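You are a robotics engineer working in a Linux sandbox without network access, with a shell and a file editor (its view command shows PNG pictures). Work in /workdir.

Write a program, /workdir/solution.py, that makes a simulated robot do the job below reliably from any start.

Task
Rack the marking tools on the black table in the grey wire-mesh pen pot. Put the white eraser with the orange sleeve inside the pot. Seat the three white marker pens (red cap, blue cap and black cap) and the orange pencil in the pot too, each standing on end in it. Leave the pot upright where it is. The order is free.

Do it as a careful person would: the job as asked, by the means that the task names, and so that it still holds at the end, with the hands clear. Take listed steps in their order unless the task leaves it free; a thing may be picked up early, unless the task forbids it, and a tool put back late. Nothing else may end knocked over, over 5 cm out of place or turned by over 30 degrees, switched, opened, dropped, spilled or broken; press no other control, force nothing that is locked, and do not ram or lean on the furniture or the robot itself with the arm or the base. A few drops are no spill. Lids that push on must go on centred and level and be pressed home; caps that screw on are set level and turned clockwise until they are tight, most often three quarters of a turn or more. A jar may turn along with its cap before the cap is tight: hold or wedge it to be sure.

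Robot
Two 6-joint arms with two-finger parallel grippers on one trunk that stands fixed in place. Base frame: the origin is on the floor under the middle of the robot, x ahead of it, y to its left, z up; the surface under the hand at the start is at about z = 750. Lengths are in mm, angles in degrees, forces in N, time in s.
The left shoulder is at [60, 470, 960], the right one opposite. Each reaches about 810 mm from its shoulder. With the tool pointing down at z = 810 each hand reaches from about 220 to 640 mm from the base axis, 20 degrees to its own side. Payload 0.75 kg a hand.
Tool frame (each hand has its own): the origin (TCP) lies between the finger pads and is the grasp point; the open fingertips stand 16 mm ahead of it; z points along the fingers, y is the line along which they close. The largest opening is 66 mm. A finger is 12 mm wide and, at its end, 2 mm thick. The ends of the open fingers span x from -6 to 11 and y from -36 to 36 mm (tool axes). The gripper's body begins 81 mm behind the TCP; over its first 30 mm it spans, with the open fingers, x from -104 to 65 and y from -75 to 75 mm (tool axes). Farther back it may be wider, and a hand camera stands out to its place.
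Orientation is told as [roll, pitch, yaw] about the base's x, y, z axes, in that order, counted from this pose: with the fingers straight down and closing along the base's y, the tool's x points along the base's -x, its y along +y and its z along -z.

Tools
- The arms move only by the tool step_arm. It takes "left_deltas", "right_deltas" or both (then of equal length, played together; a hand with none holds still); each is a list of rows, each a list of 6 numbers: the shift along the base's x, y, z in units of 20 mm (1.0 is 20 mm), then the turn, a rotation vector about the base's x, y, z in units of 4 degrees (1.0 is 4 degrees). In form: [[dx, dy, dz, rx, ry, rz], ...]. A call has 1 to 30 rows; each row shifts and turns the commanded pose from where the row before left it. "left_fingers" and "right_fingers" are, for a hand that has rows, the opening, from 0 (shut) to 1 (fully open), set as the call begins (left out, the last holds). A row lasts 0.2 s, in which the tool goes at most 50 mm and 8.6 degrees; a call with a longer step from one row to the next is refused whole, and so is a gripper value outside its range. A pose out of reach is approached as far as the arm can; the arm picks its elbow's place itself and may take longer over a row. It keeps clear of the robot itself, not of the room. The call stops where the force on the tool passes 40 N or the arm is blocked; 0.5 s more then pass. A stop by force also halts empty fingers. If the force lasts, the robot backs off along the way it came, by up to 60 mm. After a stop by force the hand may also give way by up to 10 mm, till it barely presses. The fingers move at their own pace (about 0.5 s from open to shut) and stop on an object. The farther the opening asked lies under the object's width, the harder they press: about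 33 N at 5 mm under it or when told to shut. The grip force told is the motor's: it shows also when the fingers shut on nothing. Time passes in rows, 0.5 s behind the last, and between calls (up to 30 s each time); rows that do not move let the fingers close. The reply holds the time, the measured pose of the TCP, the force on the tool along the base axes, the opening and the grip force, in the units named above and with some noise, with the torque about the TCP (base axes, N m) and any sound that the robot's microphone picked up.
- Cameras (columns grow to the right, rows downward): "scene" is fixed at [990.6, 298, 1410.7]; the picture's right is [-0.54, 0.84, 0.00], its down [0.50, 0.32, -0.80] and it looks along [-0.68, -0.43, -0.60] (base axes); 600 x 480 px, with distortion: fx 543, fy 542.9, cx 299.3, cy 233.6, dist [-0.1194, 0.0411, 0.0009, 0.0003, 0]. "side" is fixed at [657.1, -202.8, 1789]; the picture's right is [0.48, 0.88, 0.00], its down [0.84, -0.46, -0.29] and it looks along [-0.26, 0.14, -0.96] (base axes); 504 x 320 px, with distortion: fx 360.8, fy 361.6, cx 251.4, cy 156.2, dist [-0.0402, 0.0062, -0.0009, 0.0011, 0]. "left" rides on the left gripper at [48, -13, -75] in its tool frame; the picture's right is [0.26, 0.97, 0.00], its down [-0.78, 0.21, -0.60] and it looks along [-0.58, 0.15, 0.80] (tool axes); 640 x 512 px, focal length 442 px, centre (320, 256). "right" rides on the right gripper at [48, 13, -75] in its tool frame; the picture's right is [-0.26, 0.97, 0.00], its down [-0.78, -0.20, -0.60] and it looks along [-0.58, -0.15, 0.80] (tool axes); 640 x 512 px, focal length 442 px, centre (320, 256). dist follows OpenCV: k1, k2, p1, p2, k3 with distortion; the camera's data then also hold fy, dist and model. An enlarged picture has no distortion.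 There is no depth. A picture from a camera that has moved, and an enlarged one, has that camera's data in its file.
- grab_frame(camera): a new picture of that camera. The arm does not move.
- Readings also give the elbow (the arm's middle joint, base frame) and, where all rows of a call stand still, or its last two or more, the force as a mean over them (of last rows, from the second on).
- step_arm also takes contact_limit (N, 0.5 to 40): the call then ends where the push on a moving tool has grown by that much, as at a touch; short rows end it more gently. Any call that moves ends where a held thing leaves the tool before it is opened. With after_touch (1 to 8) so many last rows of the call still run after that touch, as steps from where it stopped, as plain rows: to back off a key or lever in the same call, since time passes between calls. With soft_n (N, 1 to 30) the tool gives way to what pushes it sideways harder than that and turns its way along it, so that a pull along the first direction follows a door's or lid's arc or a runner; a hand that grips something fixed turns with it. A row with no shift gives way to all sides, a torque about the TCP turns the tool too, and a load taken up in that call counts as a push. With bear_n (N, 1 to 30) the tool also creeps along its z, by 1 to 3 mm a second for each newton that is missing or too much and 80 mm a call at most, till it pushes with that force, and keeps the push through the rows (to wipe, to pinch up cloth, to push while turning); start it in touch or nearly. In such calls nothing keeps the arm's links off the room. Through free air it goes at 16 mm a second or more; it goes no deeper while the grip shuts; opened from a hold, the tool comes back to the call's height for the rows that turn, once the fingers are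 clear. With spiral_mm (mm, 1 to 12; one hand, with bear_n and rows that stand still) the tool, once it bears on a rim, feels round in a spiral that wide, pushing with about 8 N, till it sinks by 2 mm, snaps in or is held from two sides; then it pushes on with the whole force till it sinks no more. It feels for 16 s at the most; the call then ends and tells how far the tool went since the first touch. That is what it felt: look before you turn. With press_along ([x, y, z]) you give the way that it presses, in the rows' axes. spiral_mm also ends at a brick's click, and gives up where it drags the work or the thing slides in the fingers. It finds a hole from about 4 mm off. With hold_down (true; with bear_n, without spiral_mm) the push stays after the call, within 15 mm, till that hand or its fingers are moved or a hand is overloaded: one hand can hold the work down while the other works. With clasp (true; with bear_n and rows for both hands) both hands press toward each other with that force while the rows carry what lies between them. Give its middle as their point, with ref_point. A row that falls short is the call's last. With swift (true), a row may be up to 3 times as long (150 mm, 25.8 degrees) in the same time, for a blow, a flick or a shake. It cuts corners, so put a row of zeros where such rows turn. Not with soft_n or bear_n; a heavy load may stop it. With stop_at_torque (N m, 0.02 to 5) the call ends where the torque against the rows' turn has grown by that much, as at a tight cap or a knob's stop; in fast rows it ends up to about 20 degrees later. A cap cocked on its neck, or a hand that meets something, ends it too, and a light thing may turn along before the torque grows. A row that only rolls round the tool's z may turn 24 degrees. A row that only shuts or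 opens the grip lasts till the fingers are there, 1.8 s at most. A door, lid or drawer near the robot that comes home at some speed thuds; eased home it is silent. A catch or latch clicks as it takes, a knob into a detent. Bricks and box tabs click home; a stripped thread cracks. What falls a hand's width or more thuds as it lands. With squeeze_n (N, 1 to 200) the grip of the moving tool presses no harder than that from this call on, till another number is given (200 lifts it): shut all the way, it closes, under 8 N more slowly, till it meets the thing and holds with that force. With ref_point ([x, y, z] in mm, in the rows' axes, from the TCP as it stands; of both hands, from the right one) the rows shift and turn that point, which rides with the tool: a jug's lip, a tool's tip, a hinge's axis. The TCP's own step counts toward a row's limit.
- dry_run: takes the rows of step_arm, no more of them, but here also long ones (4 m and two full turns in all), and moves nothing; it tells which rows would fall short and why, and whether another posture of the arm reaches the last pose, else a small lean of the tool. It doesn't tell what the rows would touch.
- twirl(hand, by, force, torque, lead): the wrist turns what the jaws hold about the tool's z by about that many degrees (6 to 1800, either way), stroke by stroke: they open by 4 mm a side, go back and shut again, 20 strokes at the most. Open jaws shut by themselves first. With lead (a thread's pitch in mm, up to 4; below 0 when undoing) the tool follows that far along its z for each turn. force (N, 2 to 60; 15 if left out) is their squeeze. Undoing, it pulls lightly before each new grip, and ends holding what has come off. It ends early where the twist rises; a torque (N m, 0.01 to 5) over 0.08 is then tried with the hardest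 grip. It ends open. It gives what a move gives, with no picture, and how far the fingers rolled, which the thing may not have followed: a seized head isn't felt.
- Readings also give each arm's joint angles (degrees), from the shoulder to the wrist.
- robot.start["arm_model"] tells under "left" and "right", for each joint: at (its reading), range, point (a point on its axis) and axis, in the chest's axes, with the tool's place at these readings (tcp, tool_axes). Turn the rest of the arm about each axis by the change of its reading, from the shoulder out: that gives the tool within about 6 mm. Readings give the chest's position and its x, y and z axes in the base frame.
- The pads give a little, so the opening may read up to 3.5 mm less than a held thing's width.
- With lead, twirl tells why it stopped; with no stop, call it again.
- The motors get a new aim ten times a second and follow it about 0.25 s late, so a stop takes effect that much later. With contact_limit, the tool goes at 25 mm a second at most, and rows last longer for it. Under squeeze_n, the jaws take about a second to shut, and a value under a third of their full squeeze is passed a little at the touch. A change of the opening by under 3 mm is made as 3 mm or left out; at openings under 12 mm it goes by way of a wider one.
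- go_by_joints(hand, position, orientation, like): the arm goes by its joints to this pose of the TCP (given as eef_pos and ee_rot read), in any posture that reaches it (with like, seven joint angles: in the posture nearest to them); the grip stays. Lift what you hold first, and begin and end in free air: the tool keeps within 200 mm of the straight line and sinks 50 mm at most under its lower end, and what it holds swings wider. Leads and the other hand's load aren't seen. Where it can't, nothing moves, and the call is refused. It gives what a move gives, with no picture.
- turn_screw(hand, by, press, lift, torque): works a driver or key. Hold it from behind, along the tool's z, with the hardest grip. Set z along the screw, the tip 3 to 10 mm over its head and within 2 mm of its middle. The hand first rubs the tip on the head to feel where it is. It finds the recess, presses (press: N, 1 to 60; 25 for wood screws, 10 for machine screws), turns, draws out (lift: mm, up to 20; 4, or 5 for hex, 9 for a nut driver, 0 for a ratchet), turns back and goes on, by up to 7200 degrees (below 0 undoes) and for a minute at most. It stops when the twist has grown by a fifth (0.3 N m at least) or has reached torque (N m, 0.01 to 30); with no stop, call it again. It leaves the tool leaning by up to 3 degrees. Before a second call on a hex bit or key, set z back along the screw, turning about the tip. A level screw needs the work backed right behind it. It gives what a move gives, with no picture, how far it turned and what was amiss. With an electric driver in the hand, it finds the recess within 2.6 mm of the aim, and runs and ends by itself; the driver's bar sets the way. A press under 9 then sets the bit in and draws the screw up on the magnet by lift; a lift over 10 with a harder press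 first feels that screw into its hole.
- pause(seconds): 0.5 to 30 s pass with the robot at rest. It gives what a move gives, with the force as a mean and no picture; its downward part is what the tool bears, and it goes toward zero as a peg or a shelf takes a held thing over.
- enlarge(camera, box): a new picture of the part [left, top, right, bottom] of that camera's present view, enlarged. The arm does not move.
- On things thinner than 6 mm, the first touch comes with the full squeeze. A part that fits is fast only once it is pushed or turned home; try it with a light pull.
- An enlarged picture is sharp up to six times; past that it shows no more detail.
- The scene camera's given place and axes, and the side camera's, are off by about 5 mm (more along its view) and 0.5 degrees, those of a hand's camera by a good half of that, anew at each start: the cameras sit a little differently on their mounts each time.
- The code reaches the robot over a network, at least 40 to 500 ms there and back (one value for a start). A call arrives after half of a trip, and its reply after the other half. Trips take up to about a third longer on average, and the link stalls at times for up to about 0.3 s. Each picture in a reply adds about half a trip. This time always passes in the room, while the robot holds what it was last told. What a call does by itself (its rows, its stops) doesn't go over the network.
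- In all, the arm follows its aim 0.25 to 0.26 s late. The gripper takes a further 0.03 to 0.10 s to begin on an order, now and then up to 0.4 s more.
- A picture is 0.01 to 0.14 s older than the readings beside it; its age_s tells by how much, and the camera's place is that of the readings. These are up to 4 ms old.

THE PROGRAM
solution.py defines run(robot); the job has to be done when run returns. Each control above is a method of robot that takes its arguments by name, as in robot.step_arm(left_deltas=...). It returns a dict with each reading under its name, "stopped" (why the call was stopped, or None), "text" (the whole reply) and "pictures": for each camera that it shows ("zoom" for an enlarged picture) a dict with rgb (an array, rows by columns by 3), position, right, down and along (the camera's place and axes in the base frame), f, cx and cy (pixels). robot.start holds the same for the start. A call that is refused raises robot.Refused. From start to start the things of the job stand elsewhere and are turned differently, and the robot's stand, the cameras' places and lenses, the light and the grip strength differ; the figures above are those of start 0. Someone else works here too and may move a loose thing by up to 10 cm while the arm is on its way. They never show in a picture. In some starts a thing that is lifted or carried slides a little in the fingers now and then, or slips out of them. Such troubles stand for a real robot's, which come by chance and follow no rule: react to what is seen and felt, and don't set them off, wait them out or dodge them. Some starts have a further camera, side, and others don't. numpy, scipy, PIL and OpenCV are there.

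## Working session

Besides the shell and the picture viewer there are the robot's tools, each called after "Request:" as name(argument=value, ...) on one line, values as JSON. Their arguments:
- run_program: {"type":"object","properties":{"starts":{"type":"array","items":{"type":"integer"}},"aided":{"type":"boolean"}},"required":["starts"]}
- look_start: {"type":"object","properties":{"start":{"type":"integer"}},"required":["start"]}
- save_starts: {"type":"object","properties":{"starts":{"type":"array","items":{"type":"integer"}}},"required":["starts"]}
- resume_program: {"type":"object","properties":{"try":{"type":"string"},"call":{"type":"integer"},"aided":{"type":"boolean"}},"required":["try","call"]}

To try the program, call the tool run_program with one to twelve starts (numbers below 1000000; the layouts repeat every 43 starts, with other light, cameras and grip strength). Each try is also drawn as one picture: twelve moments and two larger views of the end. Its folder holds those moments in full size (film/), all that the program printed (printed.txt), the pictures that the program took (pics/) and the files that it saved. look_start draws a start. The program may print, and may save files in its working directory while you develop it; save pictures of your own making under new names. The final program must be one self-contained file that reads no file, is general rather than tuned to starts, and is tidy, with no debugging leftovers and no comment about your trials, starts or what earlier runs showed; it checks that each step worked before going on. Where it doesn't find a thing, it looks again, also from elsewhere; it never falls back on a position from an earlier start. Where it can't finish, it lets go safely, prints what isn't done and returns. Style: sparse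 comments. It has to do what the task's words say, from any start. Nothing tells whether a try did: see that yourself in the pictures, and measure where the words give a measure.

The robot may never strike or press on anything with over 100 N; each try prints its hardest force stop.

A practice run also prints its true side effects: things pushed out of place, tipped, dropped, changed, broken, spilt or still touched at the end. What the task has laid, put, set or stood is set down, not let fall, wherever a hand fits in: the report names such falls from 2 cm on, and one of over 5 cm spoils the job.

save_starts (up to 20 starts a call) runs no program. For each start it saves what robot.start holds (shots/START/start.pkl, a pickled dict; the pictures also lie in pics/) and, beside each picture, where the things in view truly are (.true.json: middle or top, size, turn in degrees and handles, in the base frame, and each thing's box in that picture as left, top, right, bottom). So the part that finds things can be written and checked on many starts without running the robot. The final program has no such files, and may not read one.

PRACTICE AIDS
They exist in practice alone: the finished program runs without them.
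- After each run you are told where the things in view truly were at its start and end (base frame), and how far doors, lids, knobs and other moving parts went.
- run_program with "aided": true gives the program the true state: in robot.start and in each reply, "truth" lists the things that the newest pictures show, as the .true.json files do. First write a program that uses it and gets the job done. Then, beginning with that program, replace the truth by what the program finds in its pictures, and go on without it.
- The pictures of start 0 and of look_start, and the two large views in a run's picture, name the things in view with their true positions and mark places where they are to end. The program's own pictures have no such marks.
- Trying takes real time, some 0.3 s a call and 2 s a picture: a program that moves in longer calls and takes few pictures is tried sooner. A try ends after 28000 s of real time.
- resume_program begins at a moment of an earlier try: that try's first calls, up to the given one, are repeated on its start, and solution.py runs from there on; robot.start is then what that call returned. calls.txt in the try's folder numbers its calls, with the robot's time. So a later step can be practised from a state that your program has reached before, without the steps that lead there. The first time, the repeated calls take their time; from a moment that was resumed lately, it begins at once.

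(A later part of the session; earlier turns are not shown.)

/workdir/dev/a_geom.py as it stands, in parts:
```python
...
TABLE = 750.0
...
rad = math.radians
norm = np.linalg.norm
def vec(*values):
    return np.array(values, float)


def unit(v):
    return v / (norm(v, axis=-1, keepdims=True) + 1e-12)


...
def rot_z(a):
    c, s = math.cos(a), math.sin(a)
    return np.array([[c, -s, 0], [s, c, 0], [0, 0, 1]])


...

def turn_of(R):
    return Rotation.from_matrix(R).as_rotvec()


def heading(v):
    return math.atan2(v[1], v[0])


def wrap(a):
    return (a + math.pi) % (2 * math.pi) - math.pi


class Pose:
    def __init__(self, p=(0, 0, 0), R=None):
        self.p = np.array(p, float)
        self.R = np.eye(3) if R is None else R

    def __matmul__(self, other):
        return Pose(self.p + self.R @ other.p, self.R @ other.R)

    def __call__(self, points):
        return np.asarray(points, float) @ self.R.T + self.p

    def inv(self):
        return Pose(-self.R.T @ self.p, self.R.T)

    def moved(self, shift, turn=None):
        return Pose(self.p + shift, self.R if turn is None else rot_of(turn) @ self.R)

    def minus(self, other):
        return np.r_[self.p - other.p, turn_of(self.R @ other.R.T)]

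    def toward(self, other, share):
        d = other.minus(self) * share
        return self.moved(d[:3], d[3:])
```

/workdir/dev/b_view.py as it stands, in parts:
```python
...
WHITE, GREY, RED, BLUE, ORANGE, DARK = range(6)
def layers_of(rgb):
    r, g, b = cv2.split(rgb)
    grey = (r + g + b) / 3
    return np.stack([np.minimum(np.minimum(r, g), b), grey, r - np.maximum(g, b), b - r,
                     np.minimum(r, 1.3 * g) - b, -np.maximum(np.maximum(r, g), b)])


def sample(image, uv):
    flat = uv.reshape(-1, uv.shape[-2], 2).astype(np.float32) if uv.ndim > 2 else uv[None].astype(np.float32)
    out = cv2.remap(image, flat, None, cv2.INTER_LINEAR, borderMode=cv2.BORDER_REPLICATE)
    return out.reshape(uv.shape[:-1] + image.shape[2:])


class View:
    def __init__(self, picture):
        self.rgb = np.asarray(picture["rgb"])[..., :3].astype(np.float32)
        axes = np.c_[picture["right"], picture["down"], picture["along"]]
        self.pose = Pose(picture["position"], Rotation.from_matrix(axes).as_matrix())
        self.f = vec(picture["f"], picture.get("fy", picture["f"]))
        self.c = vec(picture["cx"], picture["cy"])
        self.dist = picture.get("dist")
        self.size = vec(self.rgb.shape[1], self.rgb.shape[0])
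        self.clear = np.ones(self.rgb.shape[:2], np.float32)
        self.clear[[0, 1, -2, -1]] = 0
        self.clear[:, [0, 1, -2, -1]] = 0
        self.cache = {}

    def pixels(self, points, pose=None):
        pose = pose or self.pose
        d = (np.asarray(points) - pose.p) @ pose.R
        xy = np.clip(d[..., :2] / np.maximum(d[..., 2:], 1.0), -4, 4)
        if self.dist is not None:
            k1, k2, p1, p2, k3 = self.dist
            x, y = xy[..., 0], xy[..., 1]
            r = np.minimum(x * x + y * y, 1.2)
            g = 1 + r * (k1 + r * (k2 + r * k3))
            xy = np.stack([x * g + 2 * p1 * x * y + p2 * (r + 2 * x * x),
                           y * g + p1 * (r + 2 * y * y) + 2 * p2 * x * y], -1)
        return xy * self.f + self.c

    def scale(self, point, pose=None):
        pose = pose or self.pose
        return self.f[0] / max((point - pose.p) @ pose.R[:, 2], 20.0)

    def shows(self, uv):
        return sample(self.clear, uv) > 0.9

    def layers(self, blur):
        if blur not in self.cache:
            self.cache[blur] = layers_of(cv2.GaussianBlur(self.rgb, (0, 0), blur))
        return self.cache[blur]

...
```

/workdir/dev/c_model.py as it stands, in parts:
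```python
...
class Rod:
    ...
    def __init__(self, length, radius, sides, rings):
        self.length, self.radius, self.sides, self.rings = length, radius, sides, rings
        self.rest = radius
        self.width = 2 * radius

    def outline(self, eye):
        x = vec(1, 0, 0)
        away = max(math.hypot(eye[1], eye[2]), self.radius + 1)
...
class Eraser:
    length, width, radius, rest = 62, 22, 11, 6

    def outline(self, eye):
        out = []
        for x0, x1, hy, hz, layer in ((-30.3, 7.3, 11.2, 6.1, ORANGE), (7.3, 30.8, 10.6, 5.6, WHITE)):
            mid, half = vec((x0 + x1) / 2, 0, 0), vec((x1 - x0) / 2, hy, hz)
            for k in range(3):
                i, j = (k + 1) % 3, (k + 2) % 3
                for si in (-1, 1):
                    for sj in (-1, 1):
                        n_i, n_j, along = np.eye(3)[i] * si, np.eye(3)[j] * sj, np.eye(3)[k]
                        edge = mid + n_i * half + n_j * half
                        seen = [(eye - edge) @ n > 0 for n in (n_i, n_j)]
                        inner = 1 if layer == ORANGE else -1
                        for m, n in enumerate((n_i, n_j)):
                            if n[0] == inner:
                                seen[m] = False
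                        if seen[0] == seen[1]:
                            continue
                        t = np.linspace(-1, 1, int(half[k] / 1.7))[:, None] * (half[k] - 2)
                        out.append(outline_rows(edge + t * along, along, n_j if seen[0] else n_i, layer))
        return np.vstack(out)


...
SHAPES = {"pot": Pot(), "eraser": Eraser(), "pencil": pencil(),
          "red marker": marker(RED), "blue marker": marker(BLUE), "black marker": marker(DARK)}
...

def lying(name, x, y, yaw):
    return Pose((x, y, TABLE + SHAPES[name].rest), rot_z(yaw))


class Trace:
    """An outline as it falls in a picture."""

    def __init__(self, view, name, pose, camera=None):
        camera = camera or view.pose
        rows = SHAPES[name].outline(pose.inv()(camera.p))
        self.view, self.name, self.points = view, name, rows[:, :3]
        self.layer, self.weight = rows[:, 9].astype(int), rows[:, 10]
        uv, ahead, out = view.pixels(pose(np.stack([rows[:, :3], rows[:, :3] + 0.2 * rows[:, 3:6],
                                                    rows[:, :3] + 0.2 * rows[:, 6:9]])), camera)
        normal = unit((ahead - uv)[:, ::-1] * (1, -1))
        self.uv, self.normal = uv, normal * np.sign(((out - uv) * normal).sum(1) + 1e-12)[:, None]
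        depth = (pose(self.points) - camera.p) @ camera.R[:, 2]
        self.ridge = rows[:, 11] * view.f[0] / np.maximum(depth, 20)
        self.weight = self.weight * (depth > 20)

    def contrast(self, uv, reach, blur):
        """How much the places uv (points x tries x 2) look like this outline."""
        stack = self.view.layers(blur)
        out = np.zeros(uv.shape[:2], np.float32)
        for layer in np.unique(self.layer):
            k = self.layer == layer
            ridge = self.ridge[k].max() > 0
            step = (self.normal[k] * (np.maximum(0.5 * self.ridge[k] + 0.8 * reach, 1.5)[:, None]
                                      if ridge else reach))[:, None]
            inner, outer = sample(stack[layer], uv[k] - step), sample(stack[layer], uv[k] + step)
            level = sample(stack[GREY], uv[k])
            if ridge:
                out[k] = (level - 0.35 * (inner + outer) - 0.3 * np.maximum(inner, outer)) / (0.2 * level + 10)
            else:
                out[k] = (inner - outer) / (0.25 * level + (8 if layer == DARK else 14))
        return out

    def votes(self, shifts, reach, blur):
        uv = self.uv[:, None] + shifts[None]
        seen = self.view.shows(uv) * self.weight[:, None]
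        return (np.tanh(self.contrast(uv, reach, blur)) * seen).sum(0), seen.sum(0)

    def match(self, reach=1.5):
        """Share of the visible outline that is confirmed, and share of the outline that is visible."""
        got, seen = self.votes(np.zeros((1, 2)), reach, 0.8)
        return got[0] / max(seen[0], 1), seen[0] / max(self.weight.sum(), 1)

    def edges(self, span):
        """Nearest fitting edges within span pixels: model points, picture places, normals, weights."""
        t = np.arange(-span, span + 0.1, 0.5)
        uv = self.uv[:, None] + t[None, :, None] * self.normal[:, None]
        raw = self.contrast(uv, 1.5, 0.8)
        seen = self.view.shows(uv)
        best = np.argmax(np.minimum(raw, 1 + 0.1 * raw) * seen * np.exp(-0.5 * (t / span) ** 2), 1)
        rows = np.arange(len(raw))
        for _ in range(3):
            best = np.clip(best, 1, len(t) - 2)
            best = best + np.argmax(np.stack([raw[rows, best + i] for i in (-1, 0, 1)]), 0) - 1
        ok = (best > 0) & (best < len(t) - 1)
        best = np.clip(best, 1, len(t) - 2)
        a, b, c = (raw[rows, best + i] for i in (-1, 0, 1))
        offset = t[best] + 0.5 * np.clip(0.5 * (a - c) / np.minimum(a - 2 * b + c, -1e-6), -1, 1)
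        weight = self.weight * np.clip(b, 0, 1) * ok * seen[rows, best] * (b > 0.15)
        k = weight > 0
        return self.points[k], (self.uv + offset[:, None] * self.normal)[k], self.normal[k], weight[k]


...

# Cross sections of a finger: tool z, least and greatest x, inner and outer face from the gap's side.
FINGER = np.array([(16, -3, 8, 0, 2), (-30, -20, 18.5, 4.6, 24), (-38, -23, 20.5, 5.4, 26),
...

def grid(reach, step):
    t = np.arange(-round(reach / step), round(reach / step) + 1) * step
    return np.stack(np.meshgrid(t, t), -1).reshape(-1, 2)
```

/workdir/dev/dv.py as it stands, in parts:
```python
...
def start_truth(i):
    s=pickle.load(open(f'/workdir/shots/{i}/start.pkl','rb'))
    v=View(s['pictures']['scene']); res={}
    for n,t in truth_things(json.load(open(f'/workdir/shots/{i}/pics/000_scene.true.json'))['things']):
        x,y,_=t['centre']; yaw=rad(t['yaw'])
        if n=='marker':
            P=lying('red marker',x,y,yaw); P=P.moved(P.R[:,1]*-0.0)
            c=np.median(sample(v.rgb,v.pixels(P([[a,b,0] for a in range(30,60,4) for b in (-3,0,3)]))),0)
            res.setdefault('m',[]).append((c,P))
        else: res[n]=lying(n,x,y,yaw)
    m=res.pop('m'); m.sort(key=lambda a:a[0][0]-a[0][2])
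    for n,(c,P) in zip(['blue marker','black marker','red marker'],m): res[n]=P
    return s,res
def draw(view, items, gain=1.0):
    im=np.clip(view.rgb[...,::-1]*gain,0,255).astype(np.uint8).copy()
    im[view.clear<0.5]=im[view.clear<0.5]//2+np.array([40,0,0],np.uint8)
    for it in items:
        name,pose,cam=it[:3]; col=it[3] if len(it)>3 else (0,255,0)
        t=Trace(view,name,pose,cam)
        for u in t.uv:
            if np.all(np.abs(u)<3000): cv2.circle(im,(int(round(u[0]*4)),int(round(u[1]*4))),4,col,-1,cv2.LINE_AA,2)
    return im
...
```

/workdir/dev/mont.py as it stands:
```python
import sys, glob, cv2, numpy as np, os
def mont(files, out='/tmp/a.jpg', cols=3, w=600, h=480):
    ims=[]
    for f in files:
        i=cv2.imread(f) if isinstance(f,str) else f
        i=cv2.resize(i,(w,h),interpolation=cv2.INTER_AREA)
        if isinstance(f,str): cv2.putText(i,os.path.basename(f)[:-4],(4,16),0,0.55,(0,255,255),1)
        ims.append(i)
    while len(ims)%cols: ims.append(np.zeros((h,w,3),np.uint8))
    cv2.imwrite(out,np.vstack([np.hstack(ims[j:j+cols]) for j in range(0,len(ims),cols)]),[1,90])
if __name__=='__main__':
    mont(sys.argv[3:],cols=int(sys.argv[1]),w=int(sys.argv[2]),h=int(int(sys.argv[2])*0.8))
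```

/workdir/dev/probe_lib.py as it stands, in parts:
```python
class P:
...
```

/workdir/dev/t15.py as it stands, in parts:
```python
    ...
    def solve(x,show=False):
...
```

View /tmp/a.jpg

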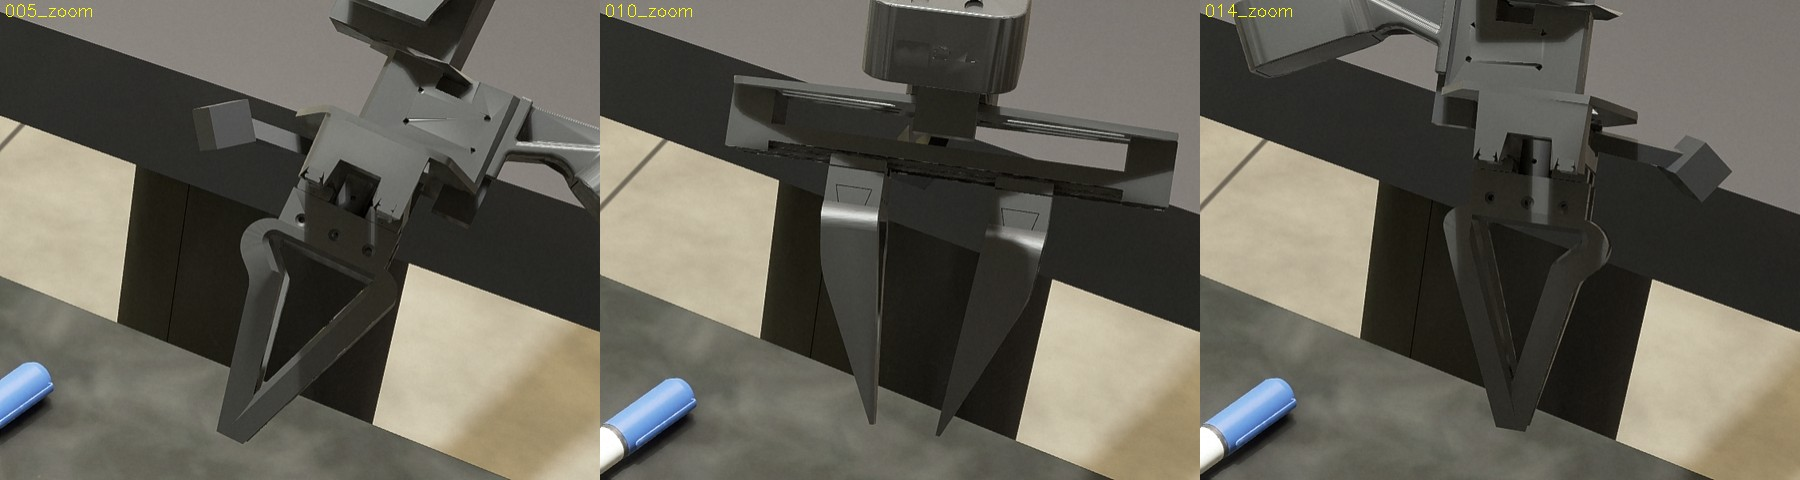

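```bash
cd /workdir/dev; mkdir -p old; cp a_geom.py b_view.py c_model.py d_search.py dv.py old/
python3 - <<'EOF'
import re
s=open('a_geom.py').read()
s=s.replace('''def turn_of(R):
    return Rotation.from_matrix(R).as_rotvec()
''','''def turn_of(R):
    v = vec(R[2, 1] - R[1, 2], R[0, 2] - R[2, 0], R[1, 0] - R[0, 1]) / 2
    s, c = math.sqrt(v @ v), (R[0, 0] + R[1, 1] + R[2, 2] - 1) / 2
    return v * math.atan2(s, c) / max(s, 1e-15) if c > -0.9 else Rotation.from_matrix(R).as_rotvec()


def turn_between(a, b):
    axis = np.cross(a, b)
    return unit(axis) * math.atan2(norm(axis), a @ b)
''')
s=s.replace('''class Pose:''','''def bearing(a):
    return vec(math.cos(a), math.sin(a), 0)


def grid(reach, step):
    t = np.arange(-round(reach / step), round(reach / step) + 1) * step
    return np.stack(np.meshgrid(t, t), -1).reshape(-1, 2)


def spread(*values):
    """The covariance of a pose from its standard deviations in mm and degrees."""
    return np.diag(np.maximum(np.r_[values[:3], np.radians(values[3:])], 1e-4) ** 2)


class Pose:''')
open('a_geom.py','w').write(s)

s=open('b_view.py').read()
s=s.replace('''    def __init__(self, picture):
        self.rgb''','''    def __init__(self, picture, camera):
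        self.camera = camera
        self.rgb''')
s=s.replace('''        self.pose = Pose(picture["position"], Rotation.from_matrix(axes).as_matrix())
''','''        self.told = self.pose = Pose(picture["position"], Rotation.from_matrix(axes).as_matrix())
''')
s=s.replace('''        self.cache = {}
''','''        self.blockers = {}
        self.cache = {}
''')
s=s.replace('''    def pixels(self, points, pose=None):
        pose = pose or self.pose
        d = (np.asarray(points) - pose.p) @ pose.R
''','''    def pixels(self, points):
        d = (np.asarray(points) - self.pose.p) @ self.pose.R
''')
s=s.replace('''    def scale(self, point, pose=None):
        pose = pose or self.pose
        return self.f[0] / max((point - pose.p) @ pose.R[:, 2], 20.0)
''','''    def scale(self, points):
        """Pixels to the millimetre."""
        return self.f[0] / np.maximum((points - self.pose.p) @ self.pose.R[:, 2], 20.0)
''')
s=s.replace('''    def layers(self, blur):''','''    def blocked(self, points, name):
        """Which points lie behind the balls that stand for other things."""
        balls = [b for owner, b in self.blockers.items() if owner != name]
        if not balls:
            return np.zeros(len(points), bool)
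        balls = np.vstack(balls)
        centres, rays = balls[:, :3] - self.pose.p, points - self.pose.p
        along = unit(rays) @ centres.T
        inside = balls[:, 3] ** 2 - (centres ** 2).sum(1) + along ** 2
        return ((inside > 0) & (along > 0) & (along < norm(rays, axis=1)[:, None] - 2)).any(1)

    def layers(self, blur):''')
open('b_view.py','w').write(s)

s=open('c_model.py').read()
a=s.index('class Trace:'); 
head=s[:a]
head=head.replace('''        self.width = 2 * radius
''','''        self.width = 2 * radius
        x = np.linspace(-1, 1, int(length / max(radius, 5)) + 1) * (length / 2 - 0.7 * radius)
        self.balls = np.c_[x, 0 * x, 0 * x, 0 * x + radius]
''').replace('''    length, width, radius, rest = 62, 22, 11, 6
''','''    length, width, radius, rest = 62, 22, 11, 6
    balls = np.array([(x, y, 0, 6.5) for x in np.linspace(-26, 26, 9) for y in (-5.5, 0, 5.5)])
''').replace('''class Trace''','''class Trace''')
head=head.replace('''def lying(name''','''def placed(balls, pose):
    return np.c_[pose(balls[:, :3]), balls[:, 3]]


def lying(name''')
body='''class Trace:
    """An outline as it falls in a picture."""

    def __init__(self, view, name, pose):
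        rows = SHAPES[name].outline(pose.inv()(view.pose.p))
        self.view, self.points = view, rows[:, :3]
        self.layer, self.full = rows[:, 9].astype(int), rows[:, 10].sum()
        world = pose(np.stack([rows[:, :3], rows[:, :3] + 0.2 * rows[:, 3:6], rows[:, :3] + 0.2 * rows[:, 6:9]]))
        uv, ahead, out = view.pixels(world)
        normal = unit((ahead - uv)[:, ::-1] * (1, -1))
        self.uv, self.normal = uv, normal * np.sign(((out - uv) * normal).sum(1) + 1e-12)[:, None]
        scale = view.scale(world[0])
        self.ridge = rows[:, 11] * scale
        self.weight = rows[:, 10] * (scale < view.f[0] / 21) * ~view.blocked(world[0], name)

    def contrast(self, uv, reach, blur):
        """How much the places uv (points x tries x 2) look like this outline."""
        stack = self.view.layers(blur)
        out = np.zeros(uv.shape[:2], np.float32)
        for layer in np.unique(self.layer):
            k = self.layer == layer
            ridge = self.ridge[k].max() > 0
            step = (self.normal[k] * (np.maximum(0.5 * self.ridge[k] + 0.8 * reach, 1.5)[:, None]
                                      if ridge else reach))[:, None]
            inner, outer = sample(stack[layer], uv[k] - step), sample(stack[layer], uv[k] + step)
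            level = sample(stack[GREY], uv[k])
            if ridge:
                out[k] = (level - 0.35 * (inner + outer) - 0.3 * np.maximum(inner, outer)) / (0.2 * level + 10)
            else:
                out[k] = (inner - outer) / (0.25 * level + (8 if layer == DARK else 14))
        return out

    def votes(self, reach=1.5, blur=0.8):
        """For each point, how far the picture confirms it and how much it counts."""
        uv = self.uv[:, None]
        return np.tanh(self.contrast(uv, reach, blur))[:, 0], self.view.shows(uv)[:, 0] * self.weight

    def in_sight(self):
        return (self.view.shows(self.uv) * self.weight).sum() / self.full

    def match(self):
        """How well the visible outline is confirmed, its weakest colour counting extra."""
        votes, seen = self.votes()
        parts = [self.layer == layer for layer in np.unique(self.layer) if layer not in (DARK, GREY)]
        parts = [votes[k] @ seen[k] / seen[k].sum() for k in parts if seen[k].sum() > 5]
        whole = votes @ seen / max(seen.sum(), 0.3 * self.full)
        return 0.6 * whole + 0.4 * min(parts + [whole])

    def edges(self, span):
        """Nearest fitting edges within span pixels: model points, picture places, normals, weights."""
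        t = np.arange(-span, span + 0.1, 0.5)
        uv = self.uv[:, None] + t[None, :, None] * self.normal[:, None]
        raw = self.contrast(uv, 1.5, 0.8)
        seen = self.view.shows(uv)
        best = np.argmax(np.minimum(raw, 1 + 0.1 * raw) * seen * np.exp(-0.5 * (t / span) ** 2), 1)
        rows = np.arange(len(raw))
        for _ in range(3):
            best = np.clip(best, 1, len(t) - 2)
            best = best + np.argmax(np.stack([raw[rows, best + i] for i in (-1, 0, 1)]), 0) - 1
        ok = (best > 0) & (best < len(t) - 1)
        best = np.clip(best, 1, len(t) - 2)
        a, b, c = (raw[rows, best + i] for i in (-1, 0, 1))
        offset = t[best] + 0.5 * np.clip(0.5 * (a - c) / np.minimum(a - 2 * b + c, -1e-6), -1, 1)
        weight = self.weight * np.clip(b, 0, 1) * ok * seen[rows, best] * (b > 0.15)
        k = weight > 0
        return self.points[k], (self.uv + offset[:, None] * self.normal)[k], self.normal[k], weight[k]


def fit(sights, place, cov, spans, seen_at=None):
    """Fits outlines to edges. A sight is (view, name); place(d) gives their poses for a change d of covariance cov.

    Returns the change, its new covariance and how far it strains the old one."""
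    n = len(cov)
    root = np.linalg.cholesky(cov + 1e-13 * np.eye(n))
    z, H = np.zeros(n), np.eye(n)
    for span in spans:
        poses = place(root @ z)
        found = [Trace(view, name, pose).edges(span) for (view, name), pose in zip(sights, seen_at or poses)]
        twists = np.array([[b.minus(a) for a, b in zip(poses, place(root @ (z + 0.01 * e)))] for e in np.eye(n)]) / 0.01
        for soft in (99, 99, 20, 5, 2) if seen_at else (span / 2, span / 4, span / 8):
            H, g = np.eye(n), z.copy()
            for k, pose in enumerate(place(root @ z)):
                (points, uv, normal, weight), view = found[k], sights[k][0]
                if len(points) < 4:
                    continue
                X = pose(points)
                miss = ((view.pixels(X + np.r_[np.zeros((1, 3)), 0.05 * np.eye(3)][:, None]) - uv) * normal).sum(2)
                slope = (miss[1:] - miss[0]).T / 0.05
                J = np.c_[slope, np.cross(X - pose.p, slope)] @ twists[:, k].T
                noise = np.hypot(0.6, 0.2 * view.scale(X))
                w = weight / (6 * noise ** 2) / (1 + (miss[0] / np.maximum(soft, noise)) ** 2)
                H += J.T @ (J * w[:, None])
                g += J.T @ (w * miss[0])
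            z = z - np.linalg.solve(H, g)
        seen_at = None
    return root @ z, root @ np.linalg.inv(H) @ root.T, z @ z


def refine(views, name, pose, cov, slack=4.0):
    """The pose near this one that fits the views best; slack is how far off it may be, in mm."""
    span = float(np.clip(slack * max(view.scale(pose.p) for view in views), 3, 14))
    d = fit([(view, name) for view in views], lambda d: [pose.moved(d[:3], d[3:])] * len(views),
            cov, (span, span / 2 + 1, 2.5))[0]
    return pose.moved(d[:3], d[3:])


'''
tail=s[s.index('# Cross sections of a finger'):s.index('def grid(')]
open('c_model.py','w').write(head+body+tail.rstrip()+'\n')
EOF
cat > d_search.py <<'EOF'


# ---------------------------------------------------------------- searching the table

AREA_MIDDLE, AREA_HALF = vec(480, 0), vec(350, 680)
CELL = 2.0


def plan_view(view, centre, half, z):
    """The picture laid on the level z, in a box about centre."""
    x, y = (c + np.arange(-int(h / CELL), int(h / CELL) + 1) * CELL for c, h in zip(centre, half))
    points = np.stack(np.broadcast_arrays(x[None], y[:, None], z), -1)
    uv = view.pixels(points)
    zoom = view.scale(np.r_[centre, z]) * CELL
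    rgb = cv2.GaussianBlur(view.rgb, (0, 0), min(0.4 * zoom, 2)) if zoom > 1.5 else view.rgb
    seen = view.shows(uv) & ((points - view.pose.p) @ view.pose.R[:, 2] > 30)
    return sample(rgb, uv), seen, points[..., :2]


def pot_places(view, centre, half, count):
    total = 0
    for z, share in ((97.6, 1.0), (10.8, 0.6)):
        rgb, seen, points = plan_view(view, centre, half + 50, TABLE + z)
        level = np.log(rgb.mean(2) + 12)
        thin = cv2.morphologyEx(level, cv2.MORPH_TOPHAT, np.ones((7, 7), np.uint8))
        r = np.hypot(*grid(50, CELL).T).reshape(51, 51)
        ring, beside = np.exp(-((r - 39.3) / 1.8) ** 2), np.exp(-((r - 47) / 2.5) ** 2)
        kernel = (ring / ring.sum() - beside / beside.sum()).astype(np.float32)
        total = total + share * cv2.filter2D(np.minimum(thin, 0.45) * seen, -1, kernel)
    total, points, out = total[25:-25, 25:-25], points[25:-25, 25:-25], []
    for _ in range(count):
        at = points[np.unravel_index(np.argmax(total), total.shape)]
        out.append(lying("pot", *at, 0))
        total[norm(points - at, axis=-1) < 14] = -9
    return out


class Turned:
    """Plan views turned so that things at one angle lie along their rows."""

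    def __init__(self, maps, degrees):
        h, w = maps[0].shape
        c, s = abs(math.cos(rad(degrees))), abs(math.sin(rad(degrees)))
        size = (int(w * c + h * s), int(w * s + h * c))
        self.warp = cv2.getRotationMatrix2D((w / 2, h / 2), degrees, 1)
        self.warp[:, 2] += (size[0] - w) / 2, (size[1] - h) / 2
        self.maps = [cv2.warpAffine(m, self.warp, size, borderMode=cv2.BORDER_REPLICATE) for m in maps]
        self.size, self.means, self.way = (w, h), {}, 1

    def box(self, layer, x, length, width, y=0):
        key = layer, int(length / CELL) | 1, int(width / CELL) | 1
        if key not in self.means:
            self.means[key] = cv2.blur(self.maps[layer], key[1:])
        return np.roll(self.means[key], (-round(y / CELL), -round(self.way * x / CELL)), (0, 1))

    def stripe(self, layer, x, length, width, beside, full):
        out = np.maximum(self.box(layer, x, length, width, beside), self.box(layer, x, length, width, -beside))
        return np.minimum((self.box(layer, x, length, width) - out) / full, 1)

    def likeness(self, name):
        box, stripe = self.box, self.stripe
        if name == "pencil":
            parts = [stripe(ORANGE, x, 22, 2, 10, 0.6) for x in (-37, -12, 12, 37)]
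            beyond = np.maximum(box(ORANGE, 70, 12, 2), box(ORANGE, -62, 12, 2))
            score = 0.5 * np.min(parts, 0) + 0.5 * np.mean(parts, 0) - 0.2 * beyond
        elif name == "eraser":
            sleeve = np.minimum(stripe(ORANGE, -12, 30, 16, 22, 0.5), stripe(GREY, -12, 30, 16, 22, 0.3) + 0.4)
            tip = np.minimum((box(WHITE, 19, 16, 14) - box(WHITE, -12, 30, 16)) / 0.5, 1)
            tail = np.minimum((box(ORANGE, -24, 10, 16) - box(ORANGE, -42, 10, 16)) / 0.5, 1)
            score = 0.5 * np.minimum(sleeve, tip + 0.3) + 0.15 * (tip + tail + stripe(WHITE, 19, 16, 10, 22, 0.7))
        else:
            barrel = np.sort([stripe(WHITE, x, 24, 6, 18, 0.7) for x in (-45, -20, 4)], 0)
            ends = np.minimum(box(WHITE, 8, 14, 6) - box(WHITE, 30, 14, 6), box(WHITE, -49, 14, 6) - box(WHITE, -69, 14, 6))
            score = 0.3 * barrel[0] + 0.18 * barrel[1] + 0.12 * barrel[2] + 0.4 * np.minimum(ends, 1)
            if name == "black marker":
                tints = [stripe(layer, x, 34, 6, 18, 0.4) for layer in (RED, BLUE) for x in (44, -85)]
                score -= 0.5 * np.maximum(np.max(tints, 0), 0)
            else:
                cap = stripe(RED if name == "red marker" else BLUE, 44, 38, 6, 18, 0.5)
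                score = np.minimum(0.5 * (score + cap), 2 * cap)
        return cv2.warpAffine(score, self.warp, self.size, flags=cv2.WARP_INVERSE_MAP | cv2.INTER_LINEAR)


def lying_places(view, names, centre, half, count):
    rgb, seen, points = plan_view(view, centre, half + 90, TABLE + 7)
    if not seen.any():
        return {name: [] for name in names}
    stack = layers_of(rgb)
    level = stack[GREY] + 25
    maps = [np.log(stack[WHITE] + 15), np.log(level), stack[RED] / level, stack[BLUE] / level, stack[ORANGE] / level]
    maps = [np.where(seen, m, np.median(m[seen])).astype(np.float32) for m in maps]
    best = {name: (np.full(seen.shape, -9, np.float32), np.zeros(seen.shape)) for name in names}
    for degrees in range(0, 180, 5):
        turned = Turned(maps, degrees)
        for turned.way in (1, -1):
            for name, (top, yaw) in best.items():
                score = turned.likeness(name)
                yaw[score > top] = rad(degrees) + (turned.way < 0) * math.pi
                np.maximum(top, score, out=top)
    out = {name: [] for name in names}
    for name, (top, yaw) in best.items():
        top, yaw, at = (a[45:-45, 45:-45] for a in (top, yaw, points))
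        for _ in range(count):
            k = np.unravel_index(np.argmax(top), top.shape)
            if top[k] > 0.15:
                out[name].append(lying(name, *at[k], yaw[k]))
            offset = np.abs((at - at[k]) @ rot_z(yaw[k])[:2, :2])
            top[(offset[..., 0] < 0.5 * SHAPES[name].length) & (offset[..., 1] < 14)] = -9
    return out


def twin(name, pose):
    """The pose end for end that is easily mistaken for this one."""
    return pose @ Pose(({"black marker": -41.0, "pencil": -1.5}[name], 0, 0), rot_z(math.pi))


def strip(view, pose, x0, x1, ys):
    """Mean colours along lines that run beside a thing's axis, as seen from the camera."""
    side = unit(np.cross(pose.R[:, 0], pose.p - view.pose.p))
    points = pose.p + np.linspace(x0, x1, 12)[None, :, None] * pose.R[:, 0] + ys[:, None, None] * side
    uv = view.pixels(points)
    seen = view.shows(uv).all(0) & ~view.blocked(points.mean(0), None)
    return sample(view.rgb, uv)[:, seen].mean(1) if seen.sum() > 5 else None


def right_way_round(view, name, pose):
    """Positive as far as the view speaks for this pose rather than its twin."""
    marks = []
    for option in (pose, twin(name, pose)):
        if name == "pencil":
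            ends = [strip(view, option, *x, np.linspace(-1.5, 1.5, 3)) for x in ((46, 55), (-56, -49))]
            if any(end is None for end in ends):
                return 0.0
            warmth = [(end[:, 0] - end[:, 2]).mean() / (end.mean() + 25) for end in ends]
            marks.append(4 * (warmth[0] - warmth[1]))
        else:
            across = strip(view, option, 34, 62, np.arange(-13, 13.1, 1))
            if across is None:
                return 0.0
            marks.append(math.log(np.log(across.mean(1) + 8).std() + 0.02))
    return marks[0] - marks[1]


def settle(view, name, pose, doubt=0.0):
    """Fits a thing that rests on the table; doubt is how far off the camera's height may be."""
    tilt = doubt / 2.5
    pose = refine([view], name, pose, spread(6, 6, doubt, tilt, tilt, 0 if name == "pot" else 6))
    return Trace(view, name, pose).match(), pose


def search(view, names, centre=None, reach=0, doubt=0.0, count=3):
    """For each name, the places on the table where it may be, as (match, pose), best first."""
    centre, half = (AREA_MIDDLE, AREA_HALF) if centre is None else (centre[:2], vec(reach, reach))
    flat = [name for name in names if name != "pot"]
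    places = lying_places(view, flat, centre, half, count) if flat else {}
    if "pot" in names:
        places["pot"] = pot_places(view, centre, half, count)
    out = {}
    for name, poses in places.items():
        out[name] = []
        for pose in poses:
            shifts = (-8, 0, 8) if name == "pencil" else (0,)
            match, pose = max((settle(view, name, pose @ Pose((x, 0, 0)), doubt) for x in shifts), key=lambda e: e[0])
            if name in ("pencil", "black marker") and right_way_round(view, name, pose) < 0:
                match, pose = settle(view, name, twin(name, pose), doubt)
            out[name].append((match, pose))
        out[name].sort(key=lambda entry: -entry[0])
    return out
EOF
python3 - <<'EOF'
s=open('dv.py').read()
s=s.replace("View(s['pictures']['scene'])","View(s['pictures']['scene'],'scene')").replace("name,pose,cam=it[:3]; col=it[3] if len(it)>3 else (0,255,0)","name,pose=it[:2]; col=it[2] if len(it)>2 else (0,255,0)").replace("t=Trace(view,name,pose,cam)","t=Trace(view,name,pose)").replace("for u in t.uv:","for u in t.uv[t.weight>0]:")
open('dv.py','w').write(s)
EOF
cat > t10.py <<'EOF'
for f in ('a_geom','b_view','c_model','d_search','dv'): exec(open(f+'.py').read())
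cv2.setNumThreads(1)
cam=sys.argv[1]
for i in range(30):
    s,tr=start_truth(i); v=View(s['pictures'][cam],cam); t0=time.time()
    r=search(v,list(SHAPES)); line=f'{i:2d} {time.time()-t0:.0f}s'
    for n in SHAPES:
        near=lambda P: norm(P.p-tr[n].p)<(35 if n=='pot' or P.R[:,0]@tr[n].R[:,0]>0 else 70) and (n=='pot' or abs(P.R[:,0]@tr[n].R[:,0])>.95)
        good=[(m,P) for m,P in r[n] if near(P)]; bad=[m for m,P in r[n] if not near(P)]
        g=good[0][0] if good else 0;b=max(bad+[0]); line+=f' | {n[:5]} {g:.2f} {b:.2f}'+('!' if g<b+.1 else ' ')
        if n in('pencil','black marker'): line+=f'{right_way_round(v,n,good[0][1])*np.sign(good[0][1].R[:,0]@tr[n].R[:,0]):5.1f}' if good else '     '
    print(line)
EOF
(python3 t10.py scene > /tmp/s1.txt 2>&1 &  python3 t10.py side > /tmp/s2.txt 2>&1; wait); cat /tmp/s1.txt /tmp/s2.txt
```

```text
 0 13s | pot 0.66 0.00  | erase 0.77 0.32  | penci 0.94 0.00   1.0 | red m 0.92 0.20  | blue  0.86 0.19  | black 0.39 0.57!  1.8
 1 12s | pot 0.58 0.00  | erase 0.72 0.25  | penci 0.92 0.00   1.1 | red m 0.92 0.21  | blue  0.78 0.18  | black 0.70 0.51   1.3
 2 13s | pot 0.46 0.06  | erase 0.80 0.34  | penci 0.94 0.00   0.8 | red m 0.91 0.17  | blue  0.77 0.14  | black 0.77 0.53   2.0
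 3 14s | pot 0.62 0.00  | erase 0.85 0.42  | penci 0.80 0.00   1.8 | red m 0.90 0.34  | blue  0.00 0.89! | black 0.69 0.51   0.7
 4 13s | pot 0.47 0.22  | erase 0.72 0.32  | penci 0.92 0.00   1.2 | red m 0.94 0.26  | blue  0.90 0.35  | black 0.48 0.52!  1.5
 5 15s | pot 0.63 0.02  | erase 0.81 0.35  | penci 0.95 0.00   1.1 | red m 0.53 0.19  | blue  0.85 0.21  | black 0.34 0.60!  0.3
 6 14s | pot 0.48 0.00  | erase 0.87 0.34  | penci 0.85 0.00   2.3 | red m 0.88 0.27  | blue  0.84 0.08  | black 0.72 0.52   2.6
 7 14s | pot 0.53 0.08  | erase 0.88 0.30  | penci 0.90 0.00   0.9 | red m 0.96 0.28  | blue  0.93 0.20  | black 0.67 0.61!  2.0
 8 12s | pot 0.62 0.03  | erase 0.79 0.24  | penci 0.90 0.00   1.8 | red m 0.87 0.20  | blue  0.79 0.16  | black 0.63 0.48   1.8
 9 11s | pot 0.62 0.22  | erase 0.75 0.31  | penci 0.89 0.00   0.3 | red m 0.91 0.24  | blue  0.81 0.32  | black 0.59 0.58!  1.6
10 12s | pot 0.63 0.00  | erase 0.76 0.22  | penci 0.78 0.00  -0.5 | red m 0.95 0.21  | blue  0.80 0.25  | black 0.66 0.53   1.9
11 13s | pot 0.55 0.04  | erase 0.82 0.30  | penci 0.91 0.00   1.9 | red m 0.93 0.33  | blue  0.84 0.13  | black 0.82 0.54   2.0
12 14s | pot 0.38 0.00  | erase 0.93 0.60  | penci 0.78 0.37   0.8 | red m 0.87 0.29  | blue  0.90 0.21  | black 0.60 0.50   0.6
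13 12s | pot 0.50 0.10  | erase 0.59 0.34  | penci 0.85 0.00  -2.6 | red m 0.89 0.31  | blue  0.86 0.23  | black 0.76 0.53   1.7
14 12s | pot 0.63 0.10  | erase 0.81 0.27  | penci 0.88 0.18   1.1 | red m 0.92 0.25  | blue  0.84 0.20  | black 0.62 0.68!  1.9
15 13s | pot 0.55 0.03  | erase 0.74 0.33  | penci 0.90 0.00   1.4 | red m 0.91 0.28  | blue  0.81 0.22  | black 0.71 0.60   1.4
16 15s | pot 0.62 0.02  | erase 0.79 0.26  | penci 0.92 0.00   2.1 | red m 0.93 0.21  | blue  0.63 0.05  | black 0.79 0.52   2.2
17 14s | pot 0.65 0.05  | erase 0.87 0.30  | penci 0.92 0.00   1.8 | red m 0.94 0.29  | blue  0.84 0.21  | black 0.75 0.50  -0.6
18 12s | pot 0.65 0.01  | erase 0.80 0.39  | penci 0.78 0.00  -1.2 | red m 0.65 0.15  | blue  0.91 0.25  | black 0.47 0.56! -0.4
19 12s | pot 0.49 0.01  | erase 0.79 0.33  | penci 0.82 0.00   1.3 | red m 0.92 0.18  | blue  0.90 0.20  | black 0.79 0.52   1.4
20 13s | pot 0.55 0.01  | erase 0.83 0.16  | penci 0.97 0.00   1.7 | red m 0.96 0.35  | blue  0.91 0.29  | black 0.46 0.53!  0.8
21 15s | pot 0.60 0.11  | erase 0.72 0.33  | penci 0.93 0.24   1.5 | red m 0.92 0.14  | blue  0.84 0.15  | black 0.41 0.58!  2.1
22 13s | pot 0.66 0.01  | erase 0.91 0.40  | penci 0.90 0.00   0.8 | red m 0.93 0.27  | blue  0.79 0.15  | black 0.64 0.54  -0.0
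23 12s | pot 0.52 0.01  | erase 0.84 0.23  | penci 0.89 0.00   1.9 | red m 0.93 0.16  | blue  0.82 0.19  | black 0.85 0.51   2.3
24 13s | pot 0.65 0.05  | erase 0.85 0.28  | penci 0.95 0.00   2.2 | red m 0.93 0.21  | blue  0.78 0.12  | black 0.83 0.50   2.1
25 12s | pot 0.56 0.00  | erase 0.93 0.44  | penci 0.91 0.00   1.3 | red m 0.90 0.23  | blue  0.81 0.21  | black 0.86 0.56   2.7
26 16s | pot 0.56 0.05  | erase 0.83 0.16  | penci 0.89 0.00   0.0 | red m 0.93 0.36  | blue  0.78 0.14  | black 0.69 0.49   2.2
27 15s | pot 0.53 0.04  | erase 0.80 0.31  | penci 0.92 0.00   1.2 | red m 0.90 0.15  | blue  0.72 0.21  | black 0.69 0.52   2.4
28 15s | pot 0.65 0.07  | erase 0.79 0.25  | penci 0.89 0.00   0.3 | red m 0.91 0.34  | blue  0.51 0.13  | black 0.68 0.55   0.2
29 15s | pot 0.54 0.05  | erase 0.88 0.40  | penci 0.68 0.00  -2.9 | red m 0.88 0.29  | blue  0.91 0.25  | black 0.78 0.55   1.5
 0 12s | pot 0.11 0.04! | erase 0.69 0.40  | penci 0.79 0.00   1.1 | red m 0.94 0.22  | blue  0.85 0.12  | black 0.78 0.55   2.1
 1 12s | pot 0.00 0.32! | erase 0.86 0.33  | penci 0.00 0.00!      | red m 0.91 0.31  | blue  0.67 0.19  | black 0.00 0.55!     
 2 13s | pot 0.22 0.37! | erase 0.85 0.56  | penci 0.00 0.00!      | red m 0.89 0.26  | blue  0.73 0.18  | black 0.72 0.52   2.1
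 3 14s | pot 0.42 0.21  | erase 0.94 0.47  | penci 0.84 0.00   0.3 | red m 0.90 0.15  | blue  0.88 0.10  | black 0.70 0.50   1.5
 4 14s | pot 0.31 0.21! | erase 0.89 0.22  | penci 0.83 0.00   1.8 | red m 0.92 0.33  | blue  0.91 0.28  | black 0.64 0.52   1.4
 5 15s | pot 0.30 0.03  | erase 0.84 0.39  | penci 0.51 0.00   0.9 | red m 0.94 0.23  | blue  0.46 0.21  | black 0.60 0.65!  1.3
 6 14s | pot 0.21 0.00  | erase 0.81 0.45  | penci 0.79 0.00   2.2 | red m 0.92 0.36  | blue  0.83 0.26  | black 0.79 0.55   2.4
 7 14s | pot 0.34 0.03  | erase 0.88 0.46  | penci 0.90 0.23   0.8 | red m 0.93 0.26  | blue  0.92 0.19  | black 0.86 0.53   1.5
 8 12s | pot 0.35 0.01  | erase 0.75 0.26  | penci 0.93 0.00   1.2 | red m 0.92 0.24  | blue  0.83 0.23  | black 0.63 0.57!  1.6
 9 12s | pot 0.18 0.43! | erase 0.85 0.42  | penci 0.56 0.00  -1.5 | red m 0.91 0.30  | blue  0.88 0.35  | black 0.00 0.67!     
10 12s | pot 0.21 0.15! | erase 0.87 0.44  | penci 0.73 0.00   0.4 | red m 0.00 0.33! | blue  0.59 0.25  | black 0.63 0.65!  0.6
11 15s | pot 0.08 0.72! | erase 0.84 0.20  | penci 0.00 0.00!      | red m 0.92 0.43  | blue  0.48 0.25  | black 0.68 0.61!  1.5
12 13s | pot 0.29 0.39! | erase 0.85 0.44  | penci 0.79 0.00   0.5 | red m 0.91 0.37  | blue  0.91 0.17  | black 0.79 0.54   1.5
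13 12s | pot 0.30 0.00  | erase 0.88 0.43  | penci 0.71 0.00   4.6 | red m 0.94 0.29  | blue  0.86 0.15  | black 0.00 0.54!     
14 12s | pot 0.25 0.00  | erase 0.74 0.39  | penci 0.72 0.00   0.9 | red m 0.93 0.20  | blue  0.90 0.32  | black 0.81 0.53   2.3
15 13s | pot 0.21 0.15! | erase 0.52 0.41  | penci 0.32 0.17   1.4 | red m 0.89 0.21  | blue  0.75 0.36  | black 0.65 0.61!  1.7
16 15s | pot 0.00 0.00! | erase 0.78 0.42  | penci 0.57 0.39   1.2 | red m 0.44 0.15  | blue  0.33 0.32! | black 0.73 0.39   2.5
17 14s | pot 0.35 0.01  | erase 0.84 0.32  | penci 0.82 0.00   1.3 | red m 0.94 0.27  | blue  0.78 0.10  | black 0.68 0.57  -1.3
18 11s | pot 0.33 0.01  | erase 0.87 0.39  | penci 0.39 0.00  -0.9 | red m 0.95 0.22  | blue  0.27 0.18! | black 0.74 0.64!  1.6
19 13s | pot 0.27 0.44! | erase 0.78 0.39  | penci 0.76 0.00   1.9 | red m 0.90 0.17  | blue  0.70 0.20  | black 0.75 0.54   1.3
20 13s | pot 0.37 0.01  | erase 0.81 0.36  | penci 0.77 0.21   1.3 | red m 0.93 0.18  | blue  0.78 0.29  | black 0.71 0.63!  2.0
21 15s | pot 0.26 0.00  | erase 0.88 0.35  | penci 0.87 0.00   0.9 | red m 0.94 0.21  | blue  0.87 0.27  | black 0.64 0.56!  1.1
22 13s | pot -0.05 0.23! | erase 0.83 0.37  | penci 0.45 0.00  -0.1 | red m 0.92 0.43  | blue  0.42 0.21  | black 0.61 0.53!  1.1
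23 12s | pot 0.17 0.39! | erase 0.69 0.44  | penci 0.44 0.06  -1.4 | red m 0.93 0.22  | blue  0.40 0.38! | black 0.63 0.52   2.1
24 12s | pot 0.23 0.00  | erase 0.79 0.40  | penci 0.72 0.00   1.2 | red m 0.91 0.16  | blue  0.84 0.22  | black 0.84 0.54   2.4
25 13s | pot 0.19 0.39! | erase 0.81 0.42  | penci 0.65 0.00   0.0 | red m 0.89 0.21  | blue  0.59 0.20  | black 0.00 0.54!     
26 17s | pot -0.01 0.43! | erase 0.78 0.36  | penci 0.00 0.29!      | red m 0.90 0.40  | blue  0.52 0.14  | black 0.72 0.54   1.3
27 15s | pot 0.12 0.12! | erase 0.81 0.22  | penci 0.69 0.00   2.0 | red m 0.92 0.28  | blue  0.68 0.29  | black 0.80 0.51   1.8
28 15s | pot 0.21 0.03  | erase 0.89 0.46  | penci 0.54 0.04   1.6 | red m 0.93 0.31  | blue  0.85 0.26  | black 0.00 0.62!     
29 14s | pot 0.28 0.61! | erase 0.83 0.41  | penci 0.71 0.00   2.0 | red m 0.91 0.37  | blue  0.89 0.19  | black 0.61 0.54!  0.7
```

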